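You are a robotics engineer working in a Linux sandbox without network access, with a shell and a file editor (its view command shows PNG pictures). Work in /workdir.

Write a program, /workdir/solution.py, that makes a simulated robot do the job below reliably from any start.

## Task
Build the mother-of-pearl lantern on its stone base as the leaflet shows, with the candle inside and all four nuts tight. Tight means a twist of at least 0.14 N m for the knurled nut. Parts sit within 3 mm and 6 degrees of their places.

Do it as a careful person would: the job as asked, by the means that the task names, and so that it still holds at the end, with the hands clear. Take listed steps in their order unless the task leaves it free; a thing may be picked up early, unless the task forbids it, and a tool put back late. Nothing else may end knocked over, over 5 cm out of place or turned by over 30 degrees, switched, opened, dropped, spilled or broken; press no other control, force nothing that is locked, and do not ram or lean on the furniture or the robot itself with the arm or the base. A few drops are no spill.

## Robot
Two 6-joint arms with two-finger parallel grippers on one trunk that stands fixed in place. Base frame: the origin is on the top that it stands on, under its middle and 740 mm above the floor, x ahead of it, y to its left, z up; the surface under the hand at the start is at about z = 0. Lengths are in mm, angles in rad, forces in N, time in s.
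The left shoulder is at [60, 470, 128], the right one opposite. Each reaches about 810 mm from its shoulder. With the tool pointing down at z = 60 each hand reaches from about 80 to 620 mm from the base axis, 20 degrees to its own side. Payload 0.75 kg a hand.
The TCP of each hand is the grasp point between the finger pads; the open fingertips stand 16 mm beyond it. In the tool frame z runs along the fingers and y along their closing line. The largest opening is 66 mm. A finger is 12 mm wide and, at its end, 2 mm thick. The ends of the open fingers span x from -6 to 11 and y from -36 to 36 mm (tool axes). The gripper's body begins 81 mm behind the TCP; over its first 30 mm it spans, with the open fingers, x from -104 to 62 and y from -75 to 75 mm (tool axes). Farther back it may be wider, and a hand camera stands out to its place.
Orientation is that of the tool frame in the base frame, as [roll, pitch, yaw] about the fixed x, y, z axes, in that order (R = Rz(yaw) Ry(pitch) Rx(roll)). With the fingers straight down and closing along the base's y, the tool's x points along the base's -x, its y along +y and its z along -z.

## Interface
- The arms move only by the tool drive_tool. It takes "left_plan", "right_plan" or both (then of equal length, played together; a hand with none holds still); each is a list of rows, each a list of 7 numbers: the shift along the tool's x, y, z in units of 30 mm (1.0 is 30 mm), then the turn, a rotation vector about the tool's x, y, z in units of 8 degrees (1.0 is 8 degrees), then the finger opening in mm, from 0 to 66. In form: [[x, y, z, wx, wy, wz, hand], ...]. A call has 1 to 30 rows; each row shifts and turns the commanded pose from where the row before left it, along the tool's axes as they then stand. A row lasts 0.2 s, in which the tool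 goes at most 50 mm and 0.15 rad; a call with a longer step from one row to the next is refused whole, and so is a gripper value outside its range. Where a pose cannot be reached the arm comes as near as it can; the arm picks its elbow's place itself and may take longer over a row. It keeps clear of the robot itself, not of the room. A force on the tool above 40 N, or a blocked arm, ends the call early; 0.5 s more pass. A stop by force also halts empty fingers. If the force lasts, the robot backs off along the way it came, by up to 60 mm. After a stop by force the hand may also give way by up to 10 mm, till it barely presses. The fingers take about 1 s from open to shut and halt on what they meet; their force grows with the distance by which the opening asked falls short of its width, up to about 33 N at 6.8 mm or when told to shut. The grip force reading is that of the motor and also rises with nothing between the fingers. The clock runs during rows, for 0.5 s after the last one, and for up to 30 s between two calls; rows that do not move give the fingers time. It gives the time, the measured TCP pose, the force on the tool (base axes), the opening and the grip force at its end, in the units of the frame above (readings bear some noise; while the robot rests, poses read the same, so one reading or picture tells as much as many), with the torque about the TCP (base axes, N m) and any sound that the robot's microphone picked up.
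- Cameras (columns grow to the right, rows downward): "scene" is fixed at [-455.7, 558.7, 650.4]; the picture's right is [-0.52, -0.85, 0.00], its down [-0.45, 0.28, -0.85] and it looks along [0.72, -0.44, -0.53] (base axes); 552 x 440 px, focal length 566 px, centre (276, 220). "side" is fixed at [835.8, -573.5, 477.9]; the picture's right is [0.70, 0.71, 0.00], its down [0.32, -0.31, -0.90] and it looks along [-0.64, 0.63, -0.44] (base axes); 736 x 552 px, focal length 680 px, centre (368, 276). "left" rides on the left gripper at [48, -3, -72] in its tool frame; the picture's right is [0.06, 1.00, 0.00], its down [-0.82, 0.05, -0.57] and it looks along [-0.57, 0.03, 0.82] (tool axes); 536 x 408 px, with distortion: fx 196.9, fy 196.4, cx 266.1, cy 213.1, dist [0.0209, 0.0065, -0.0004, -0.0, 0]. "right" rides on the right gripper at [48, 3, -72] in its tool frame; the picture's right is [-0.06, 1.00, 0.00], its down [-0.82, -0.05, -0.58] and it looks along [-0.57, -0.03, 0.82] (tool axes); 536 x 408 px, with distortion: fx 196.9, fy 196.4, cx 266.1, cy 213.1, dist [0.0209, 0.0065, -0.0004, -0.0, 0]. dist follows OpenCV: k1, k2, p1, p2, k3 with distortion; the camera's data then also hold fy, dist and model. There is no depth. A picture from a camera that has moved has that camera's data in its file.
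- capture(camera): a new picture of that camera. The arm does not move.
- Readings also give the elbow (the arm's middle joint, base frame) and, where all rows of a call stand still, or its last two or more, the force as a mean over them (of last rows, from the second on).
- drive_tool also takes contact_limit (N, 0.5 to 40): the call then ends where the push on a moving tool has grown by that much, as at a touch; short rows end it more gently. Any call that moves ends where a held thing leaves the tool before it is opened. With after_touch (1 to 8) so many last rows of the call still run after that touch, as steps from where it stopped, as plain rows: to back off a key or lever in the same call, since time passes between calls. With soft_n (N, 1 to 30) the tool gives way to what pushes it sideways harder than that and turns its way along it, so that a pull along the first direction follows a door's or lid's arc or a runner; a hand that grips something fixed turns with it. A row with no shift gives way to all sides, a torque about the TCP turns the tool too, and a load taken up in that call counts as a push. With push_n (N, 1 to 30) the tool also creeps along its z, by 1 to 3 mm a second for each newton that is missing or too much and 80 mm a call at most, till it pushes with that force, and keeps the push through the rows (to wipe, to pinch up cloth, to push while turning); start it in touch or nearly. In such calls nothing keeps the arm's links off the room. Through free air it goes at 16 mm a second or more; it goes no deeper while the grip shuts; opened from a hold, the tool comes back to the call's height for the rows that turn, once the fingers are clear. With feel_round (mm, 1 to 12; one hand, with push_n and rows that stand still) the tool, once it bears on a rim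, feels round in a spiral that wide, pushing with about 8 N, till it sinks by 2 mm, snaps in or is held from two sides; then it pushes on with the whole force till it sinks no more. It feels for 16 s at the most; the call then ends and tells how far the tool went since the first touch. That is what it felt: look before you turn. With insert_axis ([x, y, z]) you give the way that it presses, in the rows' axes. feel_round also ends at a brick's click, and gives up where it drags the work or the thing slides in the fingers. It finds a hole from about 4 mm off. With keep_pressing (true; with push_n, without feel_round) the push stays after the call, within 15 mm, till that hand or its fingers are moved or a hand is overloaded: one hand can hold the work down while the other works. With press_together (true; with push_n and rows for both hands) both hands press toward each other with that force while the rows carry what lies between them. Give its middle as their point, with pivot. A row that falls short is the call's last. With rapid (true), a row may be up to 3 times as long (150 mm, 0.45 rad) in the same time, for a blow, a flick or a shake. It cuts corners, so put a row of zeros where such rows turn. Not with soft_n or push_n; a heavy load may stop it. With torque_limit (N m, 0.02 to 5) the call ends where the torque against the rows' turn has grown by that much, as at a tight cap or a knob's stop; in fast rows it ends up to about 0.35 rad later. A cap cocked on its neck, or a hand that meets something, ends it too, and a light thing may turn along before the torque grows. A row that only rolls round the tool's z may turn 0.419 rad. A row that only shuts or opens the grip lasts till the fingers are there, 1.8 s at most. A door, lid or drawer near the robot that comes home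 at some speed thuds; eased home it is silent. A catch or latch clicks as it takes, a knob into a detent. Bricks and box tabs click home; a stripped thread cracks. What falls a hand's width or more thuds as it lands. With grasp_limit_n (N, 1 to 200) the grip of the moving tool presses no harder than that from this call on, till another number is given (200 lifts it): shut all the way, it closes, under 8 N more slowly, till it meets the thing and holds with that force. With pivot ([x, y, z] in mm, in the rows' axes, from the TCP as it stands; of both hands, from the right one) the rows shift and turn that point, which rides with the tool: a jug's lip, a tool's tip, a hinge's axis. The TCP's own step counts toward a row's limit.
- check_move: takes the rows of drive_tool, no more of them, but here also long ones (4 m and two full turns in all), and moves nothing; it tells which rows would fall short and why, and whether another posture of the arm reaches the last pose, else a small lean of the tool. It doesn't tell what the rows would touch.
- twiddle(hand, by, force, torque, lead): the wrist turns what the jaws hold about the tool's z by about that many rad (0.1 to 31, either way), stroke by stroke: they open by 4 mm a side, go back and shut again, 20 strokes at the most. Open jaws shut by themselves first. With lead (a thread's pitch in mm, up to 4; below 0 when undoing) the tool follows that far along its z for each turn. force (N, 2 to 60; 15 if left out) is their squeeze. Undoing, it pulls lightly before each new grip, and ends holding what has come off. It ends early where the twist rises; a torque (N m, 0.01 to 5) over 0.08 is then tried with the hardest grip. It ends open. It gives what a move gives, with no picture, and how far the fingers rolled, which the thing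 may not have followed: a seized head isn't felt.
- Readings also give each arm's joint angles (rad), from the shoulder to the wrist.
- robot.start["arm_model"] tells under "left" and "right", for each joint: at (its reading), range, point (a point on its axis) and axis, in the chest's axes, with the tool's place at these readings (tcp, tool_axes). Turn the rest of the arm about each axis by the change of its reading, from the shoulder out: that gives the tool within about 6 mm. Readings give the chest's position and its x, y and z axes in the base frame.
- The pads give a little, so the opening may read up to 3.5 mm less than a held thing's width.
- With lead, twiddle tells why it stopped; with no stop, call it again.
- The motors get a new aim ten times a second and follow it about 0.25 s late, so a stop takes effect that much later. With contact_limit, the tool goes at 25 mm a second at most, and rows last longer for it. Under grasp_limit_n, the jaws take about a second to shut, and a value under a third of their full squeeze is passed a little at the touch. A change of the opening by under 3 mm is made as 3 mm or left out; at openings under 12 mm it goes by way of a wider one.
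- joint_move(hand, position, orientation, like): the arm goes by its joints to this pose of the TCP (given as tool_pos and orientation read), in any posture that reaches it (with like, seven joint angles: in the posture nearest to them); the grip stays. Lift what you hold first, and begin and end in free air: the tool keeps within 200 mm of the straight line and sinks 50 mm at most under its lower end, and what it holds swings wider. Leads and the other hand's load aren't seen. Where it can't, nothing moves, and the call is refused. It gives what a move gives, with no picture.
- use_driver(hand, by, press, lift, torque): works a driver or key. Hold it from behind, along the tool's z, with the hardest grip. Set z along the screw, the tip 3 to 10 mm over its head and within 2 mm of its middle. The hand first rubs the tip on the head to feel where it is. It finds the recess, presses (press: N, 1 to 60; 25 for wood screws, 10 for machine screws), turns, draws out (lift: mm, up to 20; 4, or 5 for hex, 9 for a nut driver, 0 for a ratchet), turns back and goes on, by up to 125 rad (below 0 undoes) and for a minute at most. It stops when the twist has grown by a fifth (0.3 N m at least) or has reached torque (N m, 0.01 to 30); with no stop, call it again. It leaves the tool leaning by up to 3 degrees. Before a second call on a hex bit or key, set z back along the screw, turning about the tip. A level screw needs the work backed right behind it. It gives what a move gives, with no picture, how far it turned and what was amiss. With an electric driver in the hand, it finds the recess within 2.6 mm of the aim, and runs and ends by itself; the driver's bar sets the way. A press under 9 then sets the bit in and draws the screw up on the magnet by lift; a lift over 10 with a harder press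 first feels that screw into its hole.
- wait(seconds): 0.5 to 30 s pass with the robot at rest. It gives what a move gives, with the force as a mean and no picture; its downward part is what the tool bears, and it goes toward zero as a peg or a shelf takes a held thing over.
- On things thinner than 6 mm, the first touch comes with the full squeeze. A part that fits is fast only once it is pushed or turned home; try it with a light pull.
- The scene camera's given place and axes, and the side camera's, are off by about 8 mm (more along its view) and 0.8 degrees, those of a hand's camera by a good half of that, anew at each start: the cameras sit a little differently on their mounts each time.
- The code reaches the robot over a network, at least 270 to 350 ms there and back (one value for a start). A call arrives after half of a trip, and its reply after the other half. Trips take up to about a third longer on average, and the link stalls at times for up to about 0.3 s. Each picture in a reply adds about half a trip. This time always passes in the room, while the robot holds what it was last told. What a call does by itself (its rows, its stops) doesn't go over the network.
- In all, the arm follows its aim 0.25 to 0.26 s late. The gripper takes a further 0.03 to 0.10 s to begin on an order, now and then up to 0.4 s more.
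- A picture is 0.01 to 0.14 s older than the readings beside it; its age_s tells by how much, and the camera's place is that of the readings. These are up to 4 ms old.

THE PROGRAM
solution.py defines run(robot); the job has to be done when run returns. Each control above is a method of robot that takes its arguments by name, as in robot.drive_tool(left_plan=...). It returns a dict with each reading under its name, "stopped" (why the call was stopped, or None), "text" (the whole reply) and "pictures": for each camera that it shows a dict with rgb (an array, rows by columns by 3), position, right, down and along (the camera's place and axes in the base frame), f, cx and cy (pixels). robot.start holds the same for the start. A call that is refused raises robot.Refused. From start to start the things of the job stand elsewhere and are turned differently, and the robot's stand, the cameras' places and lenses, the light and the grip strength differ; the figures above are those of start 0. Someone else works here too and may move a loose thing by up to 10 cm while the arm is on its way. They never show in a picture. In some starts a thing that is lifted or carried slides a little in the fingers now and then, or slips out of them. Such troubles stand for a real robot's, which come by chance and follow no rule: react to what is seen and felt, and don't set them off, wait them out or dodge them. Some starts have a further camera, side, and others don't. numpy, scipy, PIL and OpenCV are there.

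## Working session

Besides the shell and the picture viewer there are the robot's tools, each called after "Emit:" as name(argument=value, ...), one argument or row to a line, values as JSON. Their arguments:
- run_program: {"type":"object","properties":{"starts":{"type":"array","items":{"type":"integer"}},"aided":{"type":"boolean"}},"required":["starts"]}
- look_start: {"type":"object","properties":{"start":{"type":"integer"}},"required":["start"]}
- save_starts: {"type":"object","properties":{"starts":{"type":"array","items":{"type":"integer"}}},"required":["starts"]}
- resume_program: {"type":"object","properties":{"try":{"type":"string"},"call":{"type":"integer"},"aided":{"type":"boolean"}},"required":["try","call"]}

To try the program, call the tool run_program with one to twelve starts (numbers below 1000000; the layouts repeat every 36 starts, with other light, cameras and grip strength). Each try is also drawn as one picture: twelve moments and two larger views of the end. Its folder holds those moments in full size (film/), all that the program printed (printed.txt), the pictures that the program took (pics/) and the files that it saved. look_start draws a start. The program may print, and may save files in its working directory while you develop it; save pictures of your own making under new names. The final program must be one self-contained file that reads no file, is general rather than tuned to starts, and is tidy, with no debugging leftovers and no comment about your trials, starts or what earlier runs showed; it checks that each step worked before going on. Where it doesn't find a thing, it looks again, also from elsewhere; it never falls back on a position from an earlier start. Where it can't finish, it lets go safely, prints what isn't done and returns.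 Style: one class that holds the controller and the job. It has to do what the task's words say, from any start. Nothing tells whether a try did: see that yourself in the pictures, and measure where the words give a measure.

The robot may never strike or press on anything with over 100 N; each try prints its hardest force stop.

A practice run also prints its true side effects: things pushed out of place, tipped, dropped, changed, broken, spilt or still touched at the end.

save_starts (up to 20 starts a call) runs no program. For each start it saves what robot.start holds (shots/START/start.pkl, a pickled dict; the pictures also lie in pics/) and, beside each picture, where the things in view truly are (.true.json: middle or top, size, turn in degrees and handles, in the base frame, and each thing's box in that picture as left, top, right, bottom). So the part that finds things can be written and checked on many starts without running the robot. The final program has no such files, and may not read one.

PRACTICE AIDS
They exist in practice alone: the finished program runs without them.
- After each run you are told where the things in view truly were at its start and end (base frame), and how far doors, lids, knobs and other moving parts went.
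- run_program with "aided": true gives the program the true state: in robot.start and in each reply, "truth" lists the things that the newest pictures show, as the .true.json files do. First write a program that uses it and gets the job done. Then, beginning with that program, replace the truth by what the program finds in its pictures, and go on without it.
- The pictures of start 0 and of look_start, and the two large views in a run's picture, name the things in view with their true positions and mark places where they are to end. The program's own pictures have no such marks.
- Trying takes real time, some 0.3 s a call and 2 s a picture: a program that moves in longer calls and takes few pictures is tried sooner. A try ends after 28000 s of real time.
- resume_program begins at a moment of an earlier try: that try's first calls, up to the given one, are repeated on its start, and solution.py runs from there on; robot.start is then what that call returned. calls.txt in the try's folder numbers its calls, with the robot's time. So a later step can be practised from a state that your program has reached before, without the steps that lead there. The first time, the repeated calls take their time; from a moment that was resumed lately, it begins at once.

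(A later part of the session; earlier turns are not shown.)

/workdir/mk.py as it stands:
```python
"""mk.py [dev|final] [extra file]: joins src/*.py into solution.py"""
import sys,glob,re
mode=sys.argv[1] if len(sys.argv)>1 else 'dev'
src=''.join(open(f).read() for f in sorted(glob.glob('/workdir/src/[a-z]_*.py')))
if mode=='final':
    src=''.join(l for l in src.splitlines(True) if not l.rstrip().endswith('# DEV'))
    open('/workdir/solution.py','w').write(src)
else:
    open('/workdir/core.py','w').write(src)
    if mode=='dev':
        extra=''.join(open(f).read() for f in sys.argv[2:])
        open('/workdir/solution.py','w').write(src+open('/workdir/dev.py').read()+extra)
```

```bash
cd /workdir && cat src/e_seeing.py src/f_motion.py
```

```text
    def all(self, kind):
        return [body for body in self.bodies if body.kind == kind]

    def group(self, body):
        """A body with all that stands in it."""
        return [body] + [child for child in self.bodies if child.parent is body]

    def note_at(self, body, station, pose, spread):
        """Notes a thing as resting at a station: on the table, in a slot or in its seat."""
        body.seat, body.gate, body.rank = station.seat, station.gate, station.rank
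        body.slack = body.kind == "nut" and station.seat is not None
        if body.slack:
            self.locate(body, self.base, self.place_of(station) @ shift(z=THREAD), [0.3, 0.3, 1.5, 0.5, 0.5, 0])
        elif station.parent:
            self.locate(body, station.parent, pose, [0.7, 0.7, spread, 0.5, 0.5, 1])
        else:
            is_round = len(LOOKS[body.kind][1]) == 1 and abs(pose[2, 2]) > 0.99
            self.locate(body, None, pose, [spread, spread, 0, 0, 0, 0 if is_round else spread * (0.7 + station.rank)])

    def lose(self, body):
        body.last = body.last if body.local is None else self.pose(body)
        body.parent, body.local, body.seat, body.slack = None, None, None, False

    def revisit(self, view):
        """Puts the estimate of an arm back to where it took a picture."""
        view.arm.joints, view.arm.opening = view.joints, view.opening
        self.age(view.arm)

    def look(self, arm):
        """Takes a picture with a hand and corrects the estimate by all that is known in it."""
        picture = self.robot.capture(camera=arm.side)["pictures"][arm.side]
        view = develop(picture)
        view.arm, view.opening = arm, arm.opening
        view.joints = joints_for(arm.side, camera_pose(picture) @ inv(arm.mount))
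        self.revisit(view)
        self.learn_leads(arm)
        arm.travelled = []
        self.fit(view, self.fingers(arm))
        if arm.held and arm.held.kind in PLATES:
            self.fit(view, [arm.held])
        elif arm.held:
            self.fit_held(view, arm.held)
        for body in self.known():
            if body.parent is None:
                self.loosen(body, [0.1, 0.1, 0, 0, 0, 0.03])
                self.fit(view, self.group(body))
        if self.other(arm).held:
            self.fit_held(view, self.other(arm).held)
        self.keep(view)  # DEV
        return view

    def fit_held(self, view, part):
        """Follows a part that may have slid between the fingers."""
        before, fits = self.belief(), []
        for slide, swing in ((1.0, 1.5), (5, 8)):
            self.believe(before)
            self.loosen(part, [slide, 0.1, slide, 0.2, swing, 0.2], self.pose(part.parent))
            fits.append((self.fit(view, [part]) or 0, self.belief()))
        part.share, best = fits[1] if fits[1][0] > 1.25 * fits[0][0] else fits[0]
        self.believe(best)

    def sightings(self, views, body, rank, rest):
        """The places on the table where a thing, resting in a given way, best explains what is left of some pictures."""
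        found = []
        members = [(body.form, shift())] + [(child.form, child.local) for child in self.group(body)[1:]]
        turns = np.array(LOOKS[body.kind][1] if abs(rest[2, 2]) > 0.99 else range(0, 360, 30)) * DEG
        if body.last is not None and body.kind not in PARTS:
            turns = step_of(body.last)[5] + np.arange(-40, 41, 20) * DEG
        for view in views:
            self.revisit(view)
            search = Record(members=members, telling=LOOKS[body.kind][0], to_camera=inv(self.camera(view.arm)),
                            corners=np.vstack([carry(slot, form.corners) for form, slot in members]))
            search.evidence, search.free = unexplained(view, self.scene(view, self.in_sight(view)))
            found += [Record(worth=worth, station=self.station(body, None, pose, None, rank=rank), view=view)
                      for worth, pose in best_poses(view, search, rest, turns) if worth > 0.25]
            if sum(sighting.worth > 0.7 for sighting in found) > 1:
                break
        return sorted(found, key=lambda sighting: -sighting.worth)[:5]

    def hideouts(self, part):
        """The free seats and slots right under the place where a part was last."""
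        if part.kind not in PARTS or part.last is None or self.base.local is None:
            return []
        stations = self.free_seats(part, None, leans=(0,)) + self.free_slots(part, None)
        return [station for station in stations if norm((self.place_of(station) - part.last)[:2, 3]) < 20]

    def discover(self, views, body):
        """Finds a thing in some pictures, at that one of its likely places which their edges bear out best."""
        now, guesses = [(arm, arm.joints, arm.opening) for arm in self.arms.values()], []
        if views:
            guesses += [[Record(worth=1.0, station=station, view=views[0])] for station in self.hideouts(body)]
            guesses += [self.sightings(views, body, *rest) for rest in RESTS[body.kind][:1 if body.last is None else None]]
        before, best = self.belief(), None
        for alike in guesses:
            for guess in alike:
                self.believe(before)
                self.note_at(body, guess.station, self.place_of(guess.station), 1 if guess.station.parent else 6)
                shares = []
                for view in [guess.view] + [view for view in views if view is not guess.view]:
                    self.revisit(view)
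                    shares.append(self.fit(view, [body] if body.parent else self.group(body)))
                self.note("discover", body.name, self.pose(body)[:3, 3].round(), "rank", body.rank, "worth %.2f" % guess.worth, [round(float(s), 2) for s in shares if s])  # DEV
                merit = np.median([share for share in shares if share is not None] or [0])
                if merit > 0.3 and (body.parent or (shares[0] or 0) > 0.3):
                    if not best or merit > best.merit:
                        best = Record(merit=merit, station=guess.station, belief=self.belief())
                    break
        if best:
            self.note_at(body, best.station, self.place_of(best.station), 0)
        else:
            body.seat, body.slack = None, False
        self.believe(best.belief if best else before)
        for arm, joints, opening in now:
            arm.joints, arm.opening = joints, opening
        return bool(best)

    def look_from(self, arm, tool):
        """The view from a pose, as a list that is empty if the hand does not get there."""
        try:
            self.call_on(arm)
            self.travel(arm, tool, 66)
        except Trouble as trouble:
            print(f"A view is left out: {trouble}.")
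            return []
        return [self.look(arm)]

    def survey(self, again=False):
        """Looks over the whole table with both hands, from other poses each time, and finds what is not known."""
        views = []
        for arm in self.arms.values():
            for place in SURVEY:
                place = place + again * self.rng.uniform([-50, 0, 0, -5, -60], [0, 15, 20, 5, 60])
                views += self.look_from(arm, outward_pose(arm.side, *place))
        for body in self.bodies:
            if body.local is None:
                self.discover(views, body)

    def vantage(self, arm, point, asides, dips, distances, rate, rooms):
        """The best rated pose from which a hand's camera looks at a point and that keeps some (pack, room) pairs clear."""
        homeward, options = np.arctan2(*(point[:2] - SHOULDERS[arm.side][:2])[::-1]), []
        for aside, dip, distance, roll in itertools.product(asides, dips, distances, range(0, 360, 30)):
            sight = shift(*point) @ spin(2, homeward + aside * DEG) @ spin(1, (90 + dip) * DEG)
            tool = sight @ spin(2, roll * DEG) @ shift(z=-distance) @ spin(1, 18 * DEG) @ shift(*-arm.mount[:3, 3])
            joints = joints_for(arm.side, tool)
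            if np.minimum(joints - JOINT_LOW, JOINT_HIGH - joints).min() > 0.15:
                options.append((rate(distance, sight[:3, 2]) + 25 * norm(joints[3:] - arm.joints[3:]), tool))
        hand = self.hand(arm, 66)
        for _, tool in sorted(options, key=lambda option: option[0]):
            if carry(tool, hand.corners)[:, 2].min() > 45 and all(clearance(hand, tool, world, room) >= room for world, room in rooms):
                return tool
        return None

    def inspect(self, body, distance):
        """Views of a thing's place from up to three sides, from about some distance."""
        point = carry(body.last if body.local is None else self.pose(body), body.form.centre)
        arm = min(self.arms.values(), key=lambda arm: norm(point[:2] - SHOULDERS[arm.side][:2]))
        rooms, views = [(self.obstacles(), 25)], []
        for aside in (-75, 0, 75):
            tool = self.vantage(arm, point, aside + np.array([-30, 0, 30]), (45, 60, 75), distance * np.array([1, 1.2, 1.5, 1.9, 2.4]),
                                lambda away, sight: 2 * away + 100 * abs(sight[2] + 0.87), rooms)
            views += [] if tool is None else self.look_from(arm, tool)
        return views

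    def find_again(self, body):
        """Looks for a lost thing around its last place, and then everywhere; a close look tells how a part rests."""
        if body.last is None or not self.discover(self.inspect(body, 280), body):
            self.survey(again=True)
        if body.local is not None and body.kind in PARTS:
            last, views = body.last, self.inspect(body, 130 + body.form.radius)
            if views:
                self.lose(body)
                self.discover(views, body)
                body.last = last
        if body.local is None:
            raise Trouble(f"the {body.kind} is not to be seen")

    # ---- moving

    def order(self, name, arm, **arguments):
        """One call of the robot for an arm; gives why it was stopped, if it was."""
        try:
            self.reading = getattr(self.robot, name)(**arguments)
        except self.robot.Refused as refusal:
            return f"refused, {refusal}"
        arm.joints, arm.travelled = self.read_joints(arm.side), []
        arm.opening = self.reading[arm.side + "_opening"]
        return self.reading["stopped"]

    @staticmethod
    def command_for(arm, joints):
        aim = joints + (arm.leads * lead_terms(arm.side, joints, arm.way)).sum(1)
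        aim[2] = max(aim[2], ELBOW_BEND + 0.12)
        return aim

    @staticmethod
    def learn_leads(arm):
        """Learns sag and friction from where the joints came to rest, of those that travelled one way at the end."""
        terms = lead_terms(arm.side, arm.joints, arm.way)
        for j in arm.travelled:
            doubt = arm.lead_doubt[j] + np.diag([0.5e-3, 0, 0.4e-3, 0]) ** 2
            gain = doubt @ terms[j] / (terms[j] @ doubt @ terms[j] + 2.5e-3 ** 2)
            arm.leads[j] += gain * np.clip(arm.aim[j] - arm.joints[j] - arm.leads[j] @ terms[j], -8e-3, 8e-3)
            arm.lead_doubt[j] = doubt - np.outer(gain, terms[j] @ doubt)

    def restate(self, arm):
        """Sets the arm's command outright; a long series of rows lets it drift."""
        tool = chain(arm.side, arm.aim)[6]
        stopped = self.order("joint_move", arm, hand=arm.side, position=tool[:3, 3].tolist(),
                             orientation=Rotation.from_matrix(tool[:3, :3]).as_euler("xyz").tolist(),
                             like=np.insert(arm.aim * JOINT_SIGNS[arm.side], 2, 0).tolist())
        if stopped:
            print(f"The {arm.side} arm did not take a new command: {stopped}")

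    def take_over(self, arm, joints):
        """Gives an arm whose command is not known a new one."""
        arm.way = np.zeros(6)
        arm.aim = self.command_for(arm, joints)
        self.restate(arm)

    def check_hold(self, arm):
        """Notes a held part as lost if the fingers have closed on nothing."""
        part = arm.held
        if part and arm.opening < part.width / 2:
            arm.held = None
            self.lose(part)
            raise Trouble(f"the {part.kind} slipped out of the fingers")

    def follow(self, arm, path, opening=None, learn=True):
        """Drives through joint readings, one a row, with the command led by what sag and friction take."""
        arm.grip = arm.grip if opening is None else float(opening)
        rows, last, start = [], arm.joints, arm.joints
        for joints in path:
            moved = abs(joints - last) > 1e-3
            arm.way, last = np.where(moved, np.sign(joints - last), arm.way), np.where(moved, joints, last)
            aim = self.command_for(arm, joints)
            poses = [chain(arm.side, between)[6]
                     for between in np.linspace(arm.aim, aim, int(stride_between(arm.side, arm.aim, aim) / 31) + 2)]
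            rows += [[*(step_of(inv(a) @ b) / ([30] * 3 + [8 * DEG] * 3)).tolist(), arm.grip] for a, b in zip(poses, poses[1:])]
            arm.aim = aim
        for first in range(0, len(rows), 30):
            stopped = self.order("drive_tool", arm, **{arm.side + "_plan": rows[first:first + 30]})
            if stopped:
                self.note("STOP", stopped, self.pose(arm)[:3, 3].round())  # DEV
                self.take_over(arm, arm.joints)
                self.set_grip(arm, arm.grip)
            self.check_hold(arm)
            if stopped:
                raise Trouble(f"the {arm.side} arm was stopped: {stopped}")
        self.tally(arm, start, path, learn)  # DEV
        if learn:
            arm.travelled = np.flatnonzero((arm.joints - ([start] * 5 + list(path))[-6]) * arm.way > 3e-3)

    def relax(self, arm):
        """Takes the lead for friction off the command, so that the arm rests without strain."""
        arm.way = np.zeros(6)
        self.follow(arm, [arm.joints], learn=False)

    def set_grip(self, arm, opening):
        arm.grip = float(opening)
        self.order("drive_tool", arm, **{arm.side + "_plan": [[0.0] * 6 + [arm.grip]] * 2})

    def joints_to(self, arm, tool):
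        """The joint readings at which the hand truly has a pose."""
        joints = joints_for(arm.side, tool)
        return joints - self.joint_errors(arm, joints - self.joint_errors(arm, joints))

    def glide(self, arm, tool, stride=10, learn=True):
        """Moves the hand straight to a pose, slowing down toward its end."""
        start = self.pose(arm)
        step = step_of(inv(start) @ tool)
        count = int(1.5 * max(norm(step[:3]), 220 * norm(step[3:])) / stride) + 2
        shares = np.sin(np.arange(1, count + 1) / count * np.pi / 2)
        self.follow(arm, [self.joints_to(arm, start @ motion(share * step)) for share in shares], learn=learn)

    def wiggle(self, arm, tool, radius, twist):
        """Presses toward a pose while circling about it, wider and then narrower."""
        angles = np.arange(1, 29) * 2 * np.pi / 7
        sizes = np.sin(np.pi * (angles / angles[-1]) ** 1.4)
        around = [shift(*tool[:3, 3]) @ shift(size * radius * np.cos(angle), size * radius * np.sin(angle))
                  @ spin(2, size * twist * np.sin(0.7 * angle)) @ shift(*-tool[:3, 3]) for size, angle in zip(sizes, angles)]
        self.follow(arm, [self.joints_to(arm, change @ tool) for change in around], learn=False)

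    def obstacles(self, but=None, extra=()):
        room = [(FIXTURES, shift()), (WALL, shift(y=100 if self.base.local is None else self.base.local[1, 3]))]
        return pack(room + [(body.form, self.pose(body)) for body in self.known() + list(extra) if body is not but])

    def hand(self, arm, opening, part=None):
        return pack([(PALM, shift())] + [(body.form, body.local) for body in self.fingers(arm, opening) + [part] if body])

    def travel(self, arm, tool, opening=None):
        """Moves the hand to a pose by the lowest way that keeps clear of all things, drawn in if need be."""
        self.restate(arm)
        world, goal = self.obstacles(arm.held, self.limb(self.other(arm))), self.joints_to(arm, tool)
        hand = self.hand(arm, max(arm.opening, opening or 0), arm.held)

        def room(joints):
            pose = self.hand_pose(arm, joints)
            return clearance(hand, pose, world, min(25, carry(pose, hand.corners)[:, 2].min()))

        ends, best = (room(arm.joints), room(goal)), None
        detours = sorted(itertools.product((0, 40, 90, 150, 220), repeat=2), key=sum)
        for inward, rises in itertools.product((0, 120), detours):
            corners = [arm.joints, raised(arm.side, arm.joints, rises[0]), raised(arm.side, goal, rises[1]), goal]
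            if inward:
                corners[2:2] = [raised(arm.side, corner, 0, inward) for corner in corners[1:3]]
            path = np.vstack([arm.joints] + [np.linspace(a, b, int(stride_between(arm.side, a, b) / 7) + 2)[1:]
                                             for a, b in zip(corners, corners[1:]) if a is not b])
            gone = 7 * np.arange(len(path))
            needs = np.minimum(20, np.minimum(ends[0] + 0.15 * gone, ends[1] + 0.15 * gone[::-1]) - 2)
            rooms, lack = np.zeros(len(path)), 0
            for index in np.argsort(np.arange(len(path)) % 4, kind="stable"):
                rooms[index] = room(path[index])
                lack = max(lack, (needs[index] - rooms[index]) / max(needs[index], 3))
                if best and lack >= best.lack:
                    break
            else:
                best = Record(path=path, rooms=rooms, lack=lack)
            if best.lack <= 0:
                break
        if best.lack > 0.7:
            raise Trouble(f"the {arm.side} hand has no free way")
        rows, index = [], 0
        while index < len(best.path) - 1:
            index += int(np.clip(min(best.rooms[index:index + 5].min() / 6, 1 + index, (len(best.path) - index) / 2), 1, 4))
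            rows.append(best.path[index])
        self.follow(arm, rows, opening)

    def park(self, arm):
        if not arm.parked:
            self.travel(arm, outward_pose(arm.side, *PARKED))
            arm.parked = True

    def call_on(self, arm):
        """Clears the table for an arm."""
        self.park(self.other(arm))
        arm.parked = False

    def watch(self, arm, depth):
        """Brings the free hand's camera to face the plate that an arm is about to lower by some depth."""
        helper, plate = self.other(arm), self.pose(arm.held)
        sweep = pack([(body.form, shift(z=-z) @ self.pose(body)) for body in self.limb(arm) for z in (0, depth)])
        tool = self.vantage(helper, plate[:3, 3], range(-45, 46, 15), (15, 30, 45), (210, 250, 290, 330),
                            lambda away, sight: away / max(abs(sight @ plate[:3, 1]), 0.05), [(sweep, 45), (self.obstacles(), 25)])
        if tool is None:
            return []
        helper.parked = False
        self.travel(helper, tool, 66)
        return [helper]
```

```bash
cd /workdir && cat src/g_planning.py; cat dev.py lab.py
```

```text
    # ---- planning

    @staticmethod
    def station(part, parent, local, world, gate=0.0, seat=None, rank=0, lean=shift(), cost=0.0):
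        """A place where a hand may take a part or leave it; the opening that leads there lies `gate` above it."""
        return Record(part=part, parent=parent, local=local, world=world, gate=gate, rise=max(gate + 14, 40 * (seat is None)),
                      seat=seat, rank=rank, lean=lean, cost=cost, holds={})

    def place_of(self, station):
        """The pose of a station, in line with the parts that guide a part into it."""
        guides = self.all(PARTS[station.part.kind].guide) if station.parent is self.base else []
        slips = [guide.local[:2, 3] - PARTS[guide.kind].seats[guide.seat][:2, 3] for guide in guides
                 if guide.seat is not None and norm(guide.local[:2, 3] - station.local[:2, 3]) < 50]
        return self.pose(station.parent) @ shift(*np.mean(slips or [(0, 0)], 0)) @ station.local

    def is_free(self, parent, local, part):
        point = carry(self.pose(parent) @ local, part.form.centre)
        return all(norm(carry(self.pose(body), body.form.centre) - point) > 20 for body in self.known()
                   if body is not part and (body.kind == part.kind or body.kind in PLATES))

    def best_hold(self, arm, grasp, station):
        """The cheapest way for a grasp to serve a station, among the part's equal turns, or None."""
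        rules, options, seated = PARTS[station.part.kind], [], station.seat is not None
        if seated and station.part.kind == "nut" and (grasp.tool[2, 2] > -0.995 or norm(grasp.tool[:2, 3]) > 3.5):
            return None
        place = self.place_of(station)
        for like in np.array(rules.likes) @ station.lean:
            tool = place @ like @ grasp.tool
            if tool[2, 2] < -0.45 + 0.1 * grasp.give and abs(tool[2, 1]) < 0.2:
                joints = np.array([self.joints_to(arm, shift(z=z) @ tool) for z in (0, station.rise)])
                spare = np.minimum(joints - JOINT_LOW, JOINT_HIGH - joints).min(0)
                if spare.min() > -0.06 * grasp.give:
                    strain = np.maximum(1 - spare / [0.2, 0.2, 0.3, 0.3, 0.2, 0.3], 0) ** 2 @ [1, 1, 2, 1, 1, 1]
                    options.append((strain + 0.3 * joints[0, 3] ** 2 + 0.12 * joints[0, 5] ** 2, like, tool))
        best, hand = None, options and self.hand(arm, grasp.width + 10 if seated else grasp.opening)
        least = 1 - 2 * grasp.give
        for cost, like, tool in sorted(options, key=lambda option: option[0]):
            if best and cost >= best.cost:
                break
            forearm = chain(arm.side, joints_for(arm.side, tool))[3]
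            if carry(tool, hand.corners)[:, 2].min() < least - 0.5 or (
                    tool[2, 2] > -0.9 and clearance(FOREARM_PACK, forearm, station.world, 15) < 15):
                continue
            for drop in range(0, 1 + rules.drop * seated, 2):
                room = 8
                for z in np.arange(drop, station.rise + 12, 12):
                    room = clearance(hand, shift(z=z) @ tool, station.world, room) if room > least else room
                roomy = station.cost + cost + drop / 6
                total = roomy + (8 - room) ** 2 / 16
                if room > least and (not best or total < best.cost):
                    best = Record(arm=arm, grasp=grasp, station=station, like=like, drop=drop, cost=total)
                if best and best.cost <= roomy:
                    break
        return best

    def hold_at(self, station, arm, grasp):
        if (arm.side, id(grasp)) not in station.holds:
            station.holds[arm.side, id(grasp)] = self.best_hold(arm, grasp, station)
        return station.holds[arm.side, id(grasp)]

    def holds_at(self, station, awkward=False):
        kind = station.part.kind
        choice = TIPPING_GRASPS[kind] if station.rank else PARTS[kind].grasps + SPARE_GRASPS[kind] * awkward
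        holds = (self.hold_at(station, arm, grasp) for arm in self.arms.values() for grasp in choice)
        return [hold for hold in holds if hold]

    def takes_of(self, parts, awkward=False):
        """The holds that take any of some parts; awkward ones use spare grasps, and may tip the part as they close."""
        takes = []
        for part in parts:
            world = self.obstacles(part)
            for tip in (0, -1, 1) if awkward and not part.rank else (0,):
                lean = shift(z=12) @ spin(0, tip * (4 if part.parent else 9) * DEG) @ shift(z=-12)
                takes += self.holds_at(self.station(part, None, self.pose(part), world, part.gate, None, part.rank, lean,
                                                    1.5 * abs(tip)), awkward)
        return takes

    def cheapest_move(self, takes, stations):
        """Of some holds that take a part, the cheapest that can also leave it at one of some stations.

        After setbacks chance has a say, so that the same move is not tried over and over.
        """
        pairs = ((take, self.hold_at(station, take.arm, take.grasp)) for take in takes for station in stations)
        moves = [Record(take=take, leave=leave, cost=6 + take.grasp.cost + take.cost + leave.cost
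                        + self.rng.uniform(0, max(self.setbacks - 1, 0))) for take, leave in pairs if leave]
        return min(moves, key=lambda move: move.cost, default=None)

    def free_seats(self, part, world, leans=(0, 2, 4, 6, 8)):
        """The seats that are open to a part; a nut may lean a little for a far rod."""
        rules = PARTS[part.kind]
        return [self.station(part, self.base, local, world, rules.gate, seat, 0, spin(1, -lean * DEG), lean / 3)
                for seat, local in enumerate(rules.seats) if self.is_free(self.base, local, part)
                for lean in (leans if part.kind == "nut" else (0,))]

    def free_slots(self, part, world, rank=0):
        """Where a plate or a post can wait: in a rack, and an upright plate also on a panel in the lantern."""
        rules, racks = PARTS["pane"], [rack for rack in self.known() if rack.kind in RACKS]
        places = [(self.base, rules.seats[panel.seat], rules.gate) for panel in self.all("panel")
                  if panel.seat is not None and part.kind in PLATES and not rank]
        places += [(rack, slot @ ON_END[part.kind] if rank else slot, RACK_DEPTH) for rack in racks for slot in rack_slots(rack.kind)
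                   if part.kind in (("post",) if rack.kind == "post rack" else PLATES)]
        return [self.station(part, parent, local, world, gate, rank=rank) for parent, local, gate in places
                if self.is_free(parent, local, part)]

    def crowded(self, part):
        """The obstacles as they will be once the lantern stands and the frame has left its stand."""
        return self.obstacles(part, [Record(kind="lantern", form=FINISHED, parent=self.base, local=shift()), *self.stands])

    def table_stops(self, part, rest, rank):
        """Places on the bare table that both hands reach, the handiest first, each with the part's turns."""
        world = self.crowded(part)
        probe = pack([(shape(prism(circle(4, count=4), 1, 60, ANY)), shift())])
        size = norm(carry(rest, part.form.corners)[:, :2], axis=1).max()
        spots = np.mgrid[60:470:20, -260:261:20].reshape(2, -1).T
        far = np.max([norm(spots - shoulder[:2], axis=1) for shoulder in SHOULDERS.values()], 0)
        spots, far = spots[far < 650], far[far < 650]
        rooms = np.array([clearance(probe, shift(*spot), world, size + 60) for spot in spots]) - size
        merits = np.where(rooms > 8, rooms - np.maximum(far - 520, 0) / 2, -np.inf)
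        while np.isfinite(merits.max()):
            spot = spots[merits.argmax()]
            merits[norm(spots - spot, axis=1) < 35] = -np.inf
            yield [self.station(part, None, shift(*spot) @ turn @ rest, world, rank=rank)
                   for turn in turns_about_z(12)[:12 if rank else max(12 // len(PARTS[part.kind].likes), 1)]]

    def stops(self, part, world, rank):
        """Batches of places where a part can wait in a posture of some rank."""
        rest = dict(RESTS[part.kind]).get(rank)
        if rest is None:
            return [[slot] for slot in self.free_slots(part, world, rank)]
        return list(itertools.islice(self.table_stops(part, rest, rank), 8 if rank else 26))

    def plan(self, part, takes):
        """The first move of the cheapest way from some holds to a free seat, by way of stops if need be."""
        world = self.obstacles(part)
        goals = self.free_seats(part, world)
        best = None if part.regrip else self.cheapest_move(takes, goals)
        for rank in range(part.rank + 1):
            batches = [] if best and best.cost < 13 else self.stops(part, world, rank)
            for count, stops in enumerate(batches):
                if best and count > (12 if part.kind in PLATES else 2 if rank else 5):
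                    break
                for stop in stops:
                    first = self.cheapest_move(takes, [stop])
                    onward = first and self.cheapest_move(self.holds_at(stop), goals)
                    if onward and (not best or first.cost + onward.cost < best.cost):
                        best = Record(take=first.take, leave=first.leave, cost=first.cost + onward.cost)
            if best:
                break
            goals = sum(batches[:8], [])
        return best

    def next_take(self, loose):
        """The move that brings one of some loose parts on. A seated pane may move on to a seat that no loose one gets to."""
        loose = [part for part in loose if part.parent is self.base] or loose
        stranded = [part for part in loose if not self.takes_of([part])]
        movable = [pane for pane in self.all("pane") if pane.kind == loose[0].kind and pane.seat is not None and pane.handled < 2]
        for parts, awkward in ((stranded, True), (loose, False), (loose, True), (movable, False)):
            move = parts and self.plan(loose[0] if parts is movable else parts[0], self.takes_of(parts, awkward))
            if move:
                return move
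        return None

    def next_leave(self, arm):
        """Where the held part can go with the grasp as it truly is; a little less room and reach will do for that."""
        part = arm.held
        hold = Record(arm=arm, cost=0, grasp=Record(tool=inv(part.local), width=part.width, opening=part.width + 14, cost=0, give=1))
        return self.plan(part, [hold]) or self.cheapest_move([hold], sum(self.stops(part, self.obstacles(part), part.rank), []))


# ---- development only ----
import pickle as _pickle, time as _time, os as _os, traceback as _tb
np.set_printoptions(suppress=True, linewidth=200, precision=2)
class _Recorder:
    def __init__(self, robot):
        self._r = robot; self.Refused = robot.Refused; self.start = robot.start; self.calls = []; self.n0 = 0
    def __getattr__(self, name):
        def call(**kw):
            try:
                out = getattr(self._r, name)(**kw)
            except self.Refused as e:
                self.calls.append((name, kw, 'REFUSED ' + str(e))); raise
            slim = dict(out); slim['pictures'] = {c: {k: v for k, v in p.items() if k != 'rgb'} for c, p in out.get('pictures', {}).items()}
            self.calls.append((name, kw, slim))
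            return out
        return call
_moves = []
def _n(s): return s.robot.n0 + len(s.robot.calls)
def _note(s, *a): print('%4d' % _n(s), *a, flush=True)
def _trace(s, view, bodies, edges, match, share):
    if not hasattr(view, 'marks'): view.marks = {}
    view.marks[getattr(bodies[0], 'name', 'f')] = (edges.places, match.support, share)
def _keep(s, view):
    im = cv2.resize(np.clip(view.rgb[:, :, ::-1], 0, 255).astype(np.uint8), None, fx=2, fy=2, interpolation=cv2.INTER_CUBIC)
    for places, support, share in getattr(view, 'marks', {}).values():
        for (u, v), g in zip(places, support):
            col = (255, 0, 255) if share < 0.25 else (0, 255, 0) if g > 0.3 else (0, 200, 255) if g > 0.1 else (0, 0, 255)
            cv2.circle(im, (int(((u + .5) * 2 - .5) * 16), int(((v + .5) * 2 - .5) * 16)), 18, col, -1, cv2.LINE_AA, 4)
    cv2.imwrite('o%04d.jpg' % _n(s), im, [cv2.IMWRITE_JPEG_QUALITY, 80])
def _tally(s, arm, start, path, learn):
    _moves.append(dict(n=_n(s), side=arm.side, start=start, path=np.array(path), end=arm.joints, aim=arm.aim, way=arm.way, leads=arm.leads.copy(), learn=learn, held=arm.held and arm.held.kind))
def _show(s, T):
    d = step_of(T); return '(%.1f %.1f %.1f | %.1f %.1f %.1f)' % (*d[:3], *(d[3:] / DEG))
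def _describe(s, h):
    s.note('LEAVE' if h.arm.held else 'TAKE', (h.arm.held or h.station.part).name, h.arm.side, 'tilt %.0f' % np.degrees(np.arctan2(h.grasp.tool[0, 2], -h.grasp.tool[2, 2])),
           '%s seat %s q %s cost %.1f drop %d' % (s.place_of(h.station)[:3, 3].round(), h.station.seat, s.joints_to(h.arm, s.place_of(h.station) @ h.like @ h.grasp.tool).round(2), h.cost, h.drop))
def _checkpoint(s, kind):
    d = {k: v for k, v in s.__dict__.items() if k != 'robot'}
    _pickle.dump(d, open('ck%04d.pkl' % _n(s), 'wb'))
for _k, _v in dict(note=_note, trace=_trace, keep=_keep, tally=_tally, show=_show, describe=_describe, checkpoint=_checkpoint).items(): setattr(LanternBuilder, _k, _v)
def _resume(robot, path):
    s = LanternBuilder.__new__(LanternBuilder); s.__dict__.update(_pickle.load(open(path, 'rb'))); s.robot = robot
    robot.n0 = int(path[-8:-4])
    for b in s.bodies: b.form = SHAPES[b.kind]; b.__dict__.setdefault('slack', False)
    return s
_run = run
def main(robot): _run(robot)
def run(robot):
    rec = _Recorder(robot)
    try:
        main(rec)
    except Exception:
        print(_tb.format_exc()[-400:])
    finally:
        _pickle.dump((robot.start, rec.calls), open('calls.pkl', 'wb')); _pickle.dump(_moves, open('moves.pkl', 'wb'))
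        print('calls', len(rec.calls), 'cpu %.0f' % _time.process_time(), ' ' * 1500)
import os; os.environ['OPENBLAS_NUM_THREADS']='1'
import sys; sys.path.insert(0,'/workdir')
import types
core=types.ModuleType('core'); sys.modules['core']=core
exec(compile(open('/workdir/core.py').read(),'/workdir/core.py','exec'),core.__dict__); exec(compile(open('/workdir/dev.py').read(),'/workdir/dev.py','exec'),core.__dict__)
from core import *
import time,pickle,glob,json
from util import *
class Lab(LanternBuilder):
    def __init__(s,start): super().__init__(Record(start=start,n0=0,calls=[]))
    def view(s,side,pic,opening=66):
        arm=s.arms[side]; v=develop(pic); v.arm=arm
        v.joints=joints_for(side,camera_pose(pic)@inv(arm.mount)); v.opening=opening; s.revisit(v); return v
    def keep(s,view): pass
    def checkpoint(s,kind): pass
def overlay(view,scale=2):
    im=cv2.resize(np.clip(view.rgb[:,:,::-1],0,255).astype(np.uint8),None,fx=scale,fy=scale,interpolation=cv2.INTER_CUBIC)
    for places,support,share in getattr(view,'marks',{}).values():
        for (u,v),g in zip(places,support):
            col=(255,0,255) if share<0.25 else (0,255,0) if g>0.3 else (0,200,255) if g>0.1 else (0,0,255)
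            cv2.circle(im,(int(((u+.5)*scale-.5)*16),int(((v+.5)*scale-.5)*16)),18,col,-1,cv2.LINE_AA,4)
    return im
def start_of(n): return pickle.load(open(f'/workdir/shots/{n}/start.pkl','rb'))
def truth(n):
    T={}
    for f in glob.glob(f'/workdir/shots/{n%36}/pics/*.true.json'):
        for t in json.load(open(f))['things']: T[(t['name'],*t['centre'])]=t
    return list(T.values())
def picture(cs,n):
    side,p=list(cs[n-1][2]['pictures'].items())[0]; p=dict(p); p['rgb']=cv2.imread(p['file'])[:,:,::-1].copy(); return side,p
def restore(run,n):
    """the builder as of the last checkpoint before call n"""
    f=[f for f in sorted(glob.glob(f'/workdir/runs/{run}/ck*.pkl')) if int(f[-8:-4])<n][-1]
    L=Lab.__new__(Lab); L.__dict__.update(pickle.load(open(f,'rb'))); L.robot=Record(n0=n,calls=[])
    for b in L.bodies: b.form=SHAPES[b.kind]
    return L
def opening_at(cs,n,side):
    for c in cs[:n][::-1]:
        if isinstance(c[2],dict) and side+'_opening' in c[2]: return c[2][side+'_opening']
    return 66.
```

```bash
cd /workdir && cat src/h_handling.py
```

```text
    # ---- handling

    def confirm(self, part):
        """Checks by the last picture that a part, or what it stands in, is where it was."""
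        thing = part.parent or part
        if max(thing.share or 0, part.share or 0) < (0.6 if part.kind == "nut" and not part.rank else 0.3):
            self.lose(part if thing is self.base else thing)
            raise Trouble(f"the {thing.kind} is not where it was")

    def withdraw(self, arm, height):
        """Lifts the hand straight up to a height."""
        self.glide(arm, shift(z=max(height - self.pose(arm)[2, 3], 0)) @ self.pose(arm), 7)

    def take(self, hold):
        """Grips a part and lifts it clear."""
        arm, part, grasp = hold.arm, hold.station.part, hold.grasp

        def tool(rise=0.0):
            return shift(z=rise) @ self.pose(part) @ hold.like @ grasp.tool

        self.call_on(arm)
        self.travel(arm, tool(hold.station.rise), grasp.opening)
        self.look(arm)
        self.note("confirm", part.share, (part.parent or part).share)  # DEV
        self.confirm(part)
        arm.clear_above = tool(hold.station.rise)[2, 3]
        if part.parent is self.base:
            self.glide(arm, tool(hold.station.rise - 15))
            self.look(arm)
        for _ in range(3):
            self.glide(arm, tool())
            self.look(arm)
            miss = step_of(inv(tool()) @ self.pose(arm))
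            self.note("take miss", miss[:3].round(1), (miss[3:] / DEG).round(1), "share %.2f" % (part.share or 0))  # DEV
            if (abs(miss[:3]) < [1.8, 1.3, 1.8]).all():
                break
        self.set_grip(arm, 0)
        self.note("gripped %.1f of %.1f" % (arm.opening, grasp.width), self.reading[arm.side + "_finger_force"])  # DEV
        if not -2.5 < arm.opening - grasp.width < 1.5:
            self.set_grip(arm, grasp.opening)
            self.lose(part)
            raise Trouble(f"the fingers did not get the {part.kind}")
        arm.held, part.width, part.seat = part, arm.opening, None
        part.handled += 1
        held = self.pose(arm) @ motion(-miss * [1, 0, 1, 0, 1, 0]) @ inv(grasp.tool)
        self.locate(part, arm, held, [1, 0.4, 1, 0.7, 1.5, 0.7], self.pose(arm))
        self.withdraw(arm, arm.clear_above)
        self.look(arm)
        self.note("held", self.show(part.local @ grasp.tool), "share %.2f" % (part.share or 0))  # DEV

    def leave(self, hold):
        """Brings the held part to its place and lets go of it."""
        arm, station, part = hold.arm, hold.station, hold.arm.held
        if part.kind == "nut" and station.seat is not None:
            self.wind_back(hold)
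        above = shift(z=station.rise) @ self.place_of(station) @ hold.like @ inv(part.local)
        self.call_on(arm)
        self.travel(arm, above)
        arm.clear_above = above[2, 3]
        eyes = [arm] + (self.watch(arm, station.rise) if part.kind in PLATES and station.parent is self.base else [])
        for eye in eyes:
            self.look(eye)
        self.lower(hold, eyes)
        arm.held, part.regrip = None, False
        self.set_grip(arm, min(part.width + (10 if station.gate else 30), 66))
        self.note_at(part, station, self.place_of(station) @ hold.like, 1.5 + hold.drop / 3)
        self.withdraw(arm, arm.clear_above)
        shares = []
        for eye in eyes:
            self.look(eye)
            shares.append(part.share or 0)
            self.note("left", self.show(inv(self.place_of(station) @ hold.like) @ self.pose(part)), "share %.2f" % (part.share or 0))  # DEV
        height = (self.pose(part) - self.place_of(station))[2, 3]
        if max(shares) < 0.28:
            self.lose(part)
            raise Trouble(f"the {part.kind} is not where it was left")
        if height > 3 and not part.slack:
            part.seat = None
            raise Trouble(f"the {part.kind} is stuck {height:.0f} mm above its place")
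        if height < 0 and station.parent:
            part.local = shift(z=-height) @ part.local

    def lower(self, hold, eyes):
        """Lines the held part up over its place and lowers it, wiggling it through the opening where it catches."""
        arm, station = hold.arm, hold.station
        part, gate, grip = arm.held, station.gate, arm.held.local

        def goal():
            return self.place_of(station) @ hold.like

        def miss():
            """How far each corner of the part's foot is from its place."""
            corners = carry(goal(), part.form.corners)
            foot = corners[:, 2] < corners[:, 2].min() + 0.5
            return (carry(self.pose(part), part.form.corners) - corners)[foot]

        def sink(height, wiggle=0.0, **options):
            """Gives how high the part's foot then is."""
            tool = shift(z=height) @ goal() @ inv(grip)
            if wiggle:
                self.wiggle(arm, tool, wiggle, 1.5 * DEG)
            else:
                self.glide(arm, tool, **options)
            for eye in eyes:
                self.look(eye)
            self.note("  wiggle" if wiggle else "  to", "%.1f:" % height, self.show(inv(goal()) @ self.pose(part)), "share %.2f" % (part.share or 0), self.show(grip @ inv(part.local)))  # DEV
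            return miss()[:, 2].max()

        def enter(depth, limit, wiggle):
            return sink(depth, stride=4, learn=False) < limit or sink(depth, wiggle) < limit

        end = hold.drop or -2
        for attempt in range(3):
            if norm(step_of(inv(hold.grasp.tool) @ inv(part.local)) * [1, 1, 1, 60, 60, 60]) > 4 + 4 * (part.kind == "pane"):
                raise Trouble(f"the {part.kind} has slid in the fingers")
            for _ in range(3):
                grip = part.local
                sink(gate + 5)
                if norm(miss()[:, :2].mean(0)) < 1.2 or not gate:
                    break
            if not gate:
                sink(-1.5, stride=3, learn=False)
                return
            if part.kind == "nut":
                enter(gate - 4.5, gate - 0.7, 1.5 + attempt / 2)
                if self.catch_thread(arm, goal()):
                    return
            else:
                steps = [(depth, depth + slack, wiggle) for depth, slack, wiggle in ((gate - 5, 3, 2.5 + attempt), (gate - 17, 5, 2))
                         if depth > end + 4]
                last = 12 if part.kind in PLATES and len(steps) > 1 else 6 if part.kind in PLATES else 4
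                if all(enter(*step) for step in steps + [(end, end + last, 1.5 if steps else 2.5 + attempt)]):
                    return
            sink(gate + 8)
        part.regrip = True
        raise Trouble(f"the {part.kind} does not go in")

    def put_down(self, arm):
        """Lowers the held part to a free spot of the table just as it hangs, and lets go."""
        part = arm.held
        low = carry(self.pose(part), part.form.corners)[:, 2].min()
        start, world = shift(z=-low) @ self.pose(arm), self.obstacles(part)
        hand, outward = self.hand(arm, part.width + 20, part), chain(arm.side, arm.joints)[1][:3, 0]
        for reach, turn in itertools.product((0, -60, -120, -180, 60), np.arange(0, 90, 6) * DEG * -np.sign(arm.joints[0])):
            swing = shift(*SHOULDERS[arm.side]) @ spin(2, turn) @ shift(*reach * outward - SHOULDERS[arm.side])
            joints = self.joints_to(arm, swing @ start)
            if np.minimum(joints - JOINT_LOW, JOINT_HIGH - joints).min() > 0 and clearance(hand, swing @ start, world, 20) >= 20:
                self.travel(arm, shift(z=40) @ swing @ start)
                arm.clear_above = self.pose(arm)[2, 3] + 40
                self.glide(arm, swing @ start, 4, learn=False)
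                self.set_grip(arm, min(part.width + 20, 66))
                arm.held = None
                self.lose(part)
                return self.clear_hands()
        raise Trouble(f"there is no room to set the {part.kind} down")

    # ---- screwing

    def wind_back(self, hold):
        """Turns a hold about the nut's axis to where the wrist begins a stroke."""
        wrist = self.joints_to(hold.arm, self.place_of(hold.station) @ hold.like @ hold.grasp.tool)[5]
        hold.like = hold.like @ spin(2, wrist + STROKE)

    def roll(self, arm, wrist, stride=0.2, **limits):
        """Turns the wrist alone to an angle; gives whether that was stopped."""
        count = int(abs(wrist - arm.aim[5]) / stride) + 1
        rows = [[0.0] * 5 + [float(wrist - arm.aim[5]) / count / (8 * DEG), arm.grip]] * count
        arm.aim = np.r_[arm.aim[:5], wrist]
        stopped = any(self.order("drive_tool", arm, **{arm.side + "_plan": rows[first:first + 30]}, **limits)
                      for first in range(0, count, 30))
        self.note("  roll %.2f -> %.3f" % (wrist, arm.joints[5]), arm.opening, self.reading[arm.side + "_ft_force"], "twist %.2f" % self.twist(arm), "STOP" * stopped)  # DEV
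        if stopped:
            self.take_over(arm, arm.joints)
        self.check_hold(arm)
        return stopped

    def twist(self, arm):
        """The torque that opposes screwing in."""
        return -chain(arm.side, arm.joints)[6][:3, 2] @ self.reading[arm.side + "_torque"]

    def catch_thread(self, arm, seat):
        """Gives the nut on its rod a first stroke and tries it with a light pull; turns back if it is not fast."""
        if not self.roll(arm, STROKE, torque_limit=0.15):
            grip = arm.held.local
            try:
                self.glide(arm, shift(z=7) @ self.pose(arm), 3, learn=False)
            except Trouble:
                if not arm.held:
                    raise
            self.look(arm)
            self.relax(arm)
            self.note("  pulled", self.show(inv(seat) @ self.pose(arm) @ grip))  # DEV
            offset = (self.pose(arm) @ grip - seat)[:3, 3]
            if offset[2] < THREAD + 3 and norm(offset[:2]) < 7:
                return True
        self.roll(arm, -STROKE)
        return False

    def firm_up(self, arm):
        """Turns the wrist on in small steps, till the twist is ample or the pads have slipped; gives the highest twist."""
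        twists, highest = [], 0.0
        while len(twists) < 14 and arm.aim[5] < JOINT_HIGH[5] and highest < AMPLE_TWIST:
            self.roll(arm, arm.aim[5] + 0.025)
            twists.append(self.twist(arm))
            highest = max(highest, sum(twists[-4:]) / 4)
        return highest

    def screw_down(self, nut):
        """Turns a nut down its rod, stroke by stroke, until it is tight."""
        stations = [station for station in self.free_seats(nut, self.obstacles(nut)) if station.seat == nut.seat]
        hold = min((hold for station in stations for hold in self.holds_at(station)), key=lambda hold: hold.cost, default=None)
        if not hold:
            raise Trouble("no hand gets at a nut on its rod")
        self.wind_back(hold)
        arm, seat = hold.arm, hold.station.local

        def height():
            return nut.local[2, 3] - seat[2, 3]

        def tool(rise=0.0):
            knurl = self.pose(self.base) @ shift(*nut.local[:3, 3]) @ shift(z=KNURL + rise)
            return knurl @ hold.like @ shift(z=-KNURL) @ hold.grasp.tool

        self.call_on(arm)
        self.travel(arm, tool(25), hold.grasp.opening)
        arm.clear_above = tool(25)[2, 3]
        self.look(arm)
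        wanted = LEAST_TWIST + 0.04
        for _ in range(14):
            for _ in range(4):
                miss = step_of(inv(tool()) @ self.pose(arm))
                self.note("  nut at %.1f" % height(), "share %.2f" % (nut.share or 0), miss[:3].round(1), "base", self.show(self.base.local))  # DEV
                if norm(miss[:2]) < 1.8 and abs(miss[2] + 0.5) < 3.2:
                    break
                self.glide(arm, tool(), 5)
                self.look(arm)
            self.relax(arm)
            self.set_grip(arm, 0)
            if abs(arm.opening - nut.width) > 2.5:
                self.set_grip(arm, hold.grasp.opening)
                raise Trouble("the fingers did not get the nut on its rod")
            twist = self.roll(arm, STROKE, 0.2 if height() > 1.6 else 0.07, torque_limit=0.12) and self.firm_up(arm)
            sunk = max(height() - PITCH * (arm.joints[5] + STROKE) / (2 * np.pi), 0)
            self.set_grip(arm, hold.grasp.opening)
            self.locate(nut, self.base, self.pose(self.base) @ seat @ shift(z=sunk), [0.3, 0.3, 0.5, 0.5, 0.5, 0])
            self.roll(arm, -STROKE)
            self.look(arm)
            if twist > wanted and height() < 2.5:
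                nut.slack = False
                self.note("  tight at %.1f, twist %.3f" % (height(), twist), "base", self.show(self.base.local))  # DEV
                return self.withdraw(arm, arm.clear_above)
            if twist > LEAST_TWIST:
                wanted = max(wanted - 0.02, LEAST_TWIST)
        raise Trouble("a nut does not come tight")

    # ---- the job

    def start(self):
        """Finds all things and marks the small parts that have to be moved aside before the lantern bars the way."""
        for arm in self.arms.values():
            self.take_over(arm, raised(arm.side, arm.joints, max(280 - self.pose(arm)[2, 3], 5)))
        self.survey()
        for _ in range(2):
            if len(self.known()) < len(self.bodies):
                self.survey(again=True)
        self.stands = [Record(kind="stand", form=STAND, parent=None, local=shift(z=-14) @ frame.local)
                       for frame in self.all("frame") if frame.local is not None]
        self.make_room()

    def make_room(self):
        for part in self.all("nut") + self.all("cowl"):
            if part.local is not None and self.base.local is not None:
                holds = self.holds_at(self.station(part, None, part.local, self.crowded(part)))
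                part.regrip = all(hold.cost > 1.5 for hold in holds)

    def undone(self):
        return [part for kind in PARTS for part in self.all(kind) if part.seat is None or part.slack]

    def pending(self):
        """The parts that the next step is about."""
        undone = self.undone()
        urgent = [part for part in undone if part.regrip or part.slack or part.rank]
        return urgent[:1] or [part for part in undone if part.kind == undone[0].kind]

    def clear_hands(self):
        """Lifts a hand that was left among the things."""
        for arm in self.arms.values():
            height, arm.clear_above = arm.clear_above, 0.0
            if height > self.pose(arm)[2, 3] + 6:
                self.withdraw(arm, height)

    def advance(self, loose):
        """Takes the next step with some loose parts of one kind."""
        self.clear_hands()
        if self.base.local is None:
            return self.find_again(self.base)
        for arm in self.arms.values():
            if arm.held:
                move = self.next_leave(arm)
                if move: self.describe(move.leave)  # DEV
                return self.leave(move.leave) if move else self.put_down(arm)
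        if loose[0].slack:
            return self.screw_down(loose[0])
        lost = [part for part in loose if part not in self.known()]
        if lost:
            return self.find_again(lost[0].parent or lost[0])
        move = self.next_take(loose)
        if not move:
            raise Trouble(f"no hand can bring a {loose[0].kind} to its place")
        self.describe(move.take)  # DEV
        return self.take(move.take)

    def build(self):
        """Works through the leaflet's steps for as long as that gets it on."""
        fewest, patience = len(self.undone()), PATIENCE
        while self.undone() and patience > 0:
            self.checkpoint(None)  # DEV
            try:
                self.advance(self.pending())
                patience -= 1
            except Trouble as trouble:
                self.note("TROUBLE", trouble)  # DEV
                print(f"Setback: {trouble}.")
                patience, self.setbacks = patience - 3, self.setbacks + 1
            if len(self.undone()) < fewest:
                fewest, patience, self.setbacks = len(self.undone()), PATIENCE, 0

    def finish(self):
        """Sets down what is still held, parks the hands and tells what is not done."""
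        for arm in self.arms.values():
            for step in (self.clear_hands, lambda: arm.held and self.put_down(arm), lambda: self.park(arm)):
                try:
                    step()
                except Trouble as trouble:
                    print(f"Setback: {trouble}.")
        undone = [part.kind + " (not tight)" * part.slack for part in self.undone()]
        print("Not in place: " + ", ".join(undone) + "." if undone else "The lantern is built and its nuts are tight.")


def run(robot):
    builder = LanternBuilder(robot)
    try:
        builder.start()
        builder.build()
    finally:
        builder.finish()
```

```bash
cd /workdir && python mk.py core && time python tmp/fake.py 2>&1 | cut -c1-330
```

```text
< truncated: earlier output is in /tmp/bash_jobs.1000/3a0db14360fa/stdout >
ostR12 postR24 postR36 postL36 panelL24d20 panelR36d26 panelL36d26 panelL36* panelR-6d6 paneR12 paneR12 paneR12 paneR24 frameR0 nut 4R0 nut 1R-0 nut 2R0 nut 3R0 cowlL-0* cowlR0
009_start10 [326.   0.] ok moves 44 rows 2890 28s
   cup 1L0 candlL0 postL12 postL12 postL24 postL12* postR12 panelL-6d6 panelL0d12 panelL12d22 panelL36d26 paneR12 paneR12 paneR12 paneR36 frameR0 nut 1R0 nut 4R0 nut 3L0 nut 2R0* nut 2L0 cowlL12
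009_start12 [326. 101.] ok moves 46 rows 3087 48s
   cup 1L0 candlL0 postL12 postL12 postL12 postL12 panelL-6d6 panelL-6d6 panelL-6d6 panelL-6d6 paneR24 paneL12 paneR36 paneR12* paneL36 frameR24 nut 3L0 nut 1L0 nut 2R0* nut 2L0 nut 4R0* nut 4L0 cowlL0
009_start15 [333.   1.] ok moves 42 rows 2791 27s
   cup 1L0 candlL0 postL12 postL24 postL24 postR24 panelL-6d6 panelL0d12 panelL12d22 panelL36d26 paneR12 paneR12 paneR24 paneR36 frameR-0 nut 1R0 nut 3L0 nut 2R0 nut 4R0* nut 4L0 cowlL12
009_start18 [331.  98.] ok moves 48 rows 3159 28s
   nut 4L0* cup 1L0 candlL0 postL12 postL12 postL12 postL12 panelL-6d6 panelL-6d6 panelL-6d6 panelL-6d6 paneL24 paneL36 paneR36 paneR12* paneL36 frameR24 nut 4L0 nut 1R0 nut 3R0* nut 3L0 nut 2R0* nut 2L0 cowlL0
009_start2 [282. -51.] ok moves 44 rows 2969 25s
   cup 1L0 candlL0 postR12 postR24 postL24 postL12* postR12 panelL0d12 panelL-6d6 panelL24d20 panelL0* panelR-6d6 paneR12 paneR12 paneR12 paneR12 frameR0 nut 2R0 nut 3R-0 nut 1L-0 nut 4R0 cowlL12
009_start23 [330.   1.] ok moves 46 rows 2965 33s
   nut 1R0* nut 3R0* cup 1L0 candlL0 postL12 postL12 postL24 postL12* postR24 panelL-6d6 panelL0d12 panelL12d22 panelL36d26 paneR12 paneR12 paneR24 paneR36 frameR0 nut 2R0 nut 3L0 nut 1L-0 nut 4R-0 cowlL12
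009_start29 [334.  -2.] ok moves 44 rows 2934 28s
   cup 1L0 candlL0 postL12 postL24 postL24 postL12* postR24 panelL-6d6 panelL0d12 panelL24d20 panelL36d26 paneR12 paneR12 paneR24 paneR36 frameR0 nut 3R0 nut 2R0 nut 1L0 nut 4R0* nut 4L0 cowlL12
009_start3 [ 334. -100.] ok moves 50 rows 3235 37s
   cup 1L0* cup 1R0 candlL0* candlR0 postR24 postR36 postL36 postL12* postR12 panelR24d20 panelR36d26 panelL36d26 panelL36* panelR-6d6 paneR12 paneR12 paneR12 paneR12 frameR0 nut 1R0 nut 4R0 nut 3R0 nut 2R0 cowlL0* cowlR0
009_start5 [329.  -2.] ok moves 46 rows 3018 32s
   nut 1L0* cup 1L0 candlL0 postL12 postR24 postL12 postL12* postR12 panelL-6d6 panelL0d12 panelL12d22 panelL36d26 paneR12 paneR12 paneR24 paneR36 frameR0 nut 1L0 nut 3R0 nut 2R0 nut 4R0* nut 4L0 cowlL12
009_start7 [ 331. -101.] ok moves 48 rows 3225 36s
   cup 1L0* cup 1R0 candlL-7* candlR0 postR12 postR12 postR12 postR36 panelL36d26 panelL36d26 panelL48d26 panelL36* panelR-6d6 paneR12 paneR12 paneR12 paneR12 frameR-0 nut 2R0 nut 3R0 nut 4R0 nut 1R0 cowlL0* cowlR0
009_start9 [325. -48.] ok moves 46 rows 3254 35s
   nut 4L0* cup 1L-5 candlL7 postR12 postR24 postL24 postL12* postR12 panelL-6d6 panelL12d22 panelL24d20 panelL12* panelR-6d6 paneR12 paneR12 paneR12 paneR36 frameR0 nut 4R0 nut 3R0 nut 1R-0 nut 2R0 cowlL24
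018_start36 [332.  -1.] ok moves 44 rows 2945 36s
   nut 4R0* cup 1L0 candlL0 postL12 postL24 postL24 postL12* postR24 panelL-6d6 panelL0d12 panelL12d22 panelL36d26 paneR12 paneR12 paneR24 paneR36 frameR0 nut 4R0 nut 1L-0 nut 2R0 nut 3L0 cowlL12
018_start39 [ 334. -100.] ok moves 50 rows 3238 37s
   cup 1L0* cup 1R0 candlL0* candlR0 postR24 postR36 postL36 postL12* postR12 panelR24d20 panelR36d26 panelL36d26 panelL36* panelR-6d6 paneR12 paneR12 paneR12 paneR12 frameR-0 nut 4R-0 nut 1R0 nut 2R0 nut 3R0 cowlL0* cowlR0
018_start40 [ 342. -100.] ok moves 48 rows 3194 35s
   cup 1L0* cup 1R0 candlR7 postR12 postR24 postL36 postL12* postR12 panelL36d26 panelL36d26 panelL48d26 panelL36* panelR-6d6 paneR12 paneR12 paneR12 paneR12 frameR0 nut 4R0 nut 3R0 nut 1R-0 nut 2R0 cowlL0* cowlR0
018_start41 [328.  -1.] ok moves 46 rows 3005 31s
   nut 3L0* cup 1L0 candlL-0 postL12 postR24 postL12 postL12* postR12 panelL-6d6 panelL0d12 panelL12d22 panelL36d26 paneR12 paneR12 paneR24 paneR36 frameR0 nut 1R0 nut 3L0 nut 4R0 nut 2R0* nut 2L0
Still running in the background as job /tmp/bash_jobs.1000/3a0db14360fa (pid 7159).
```

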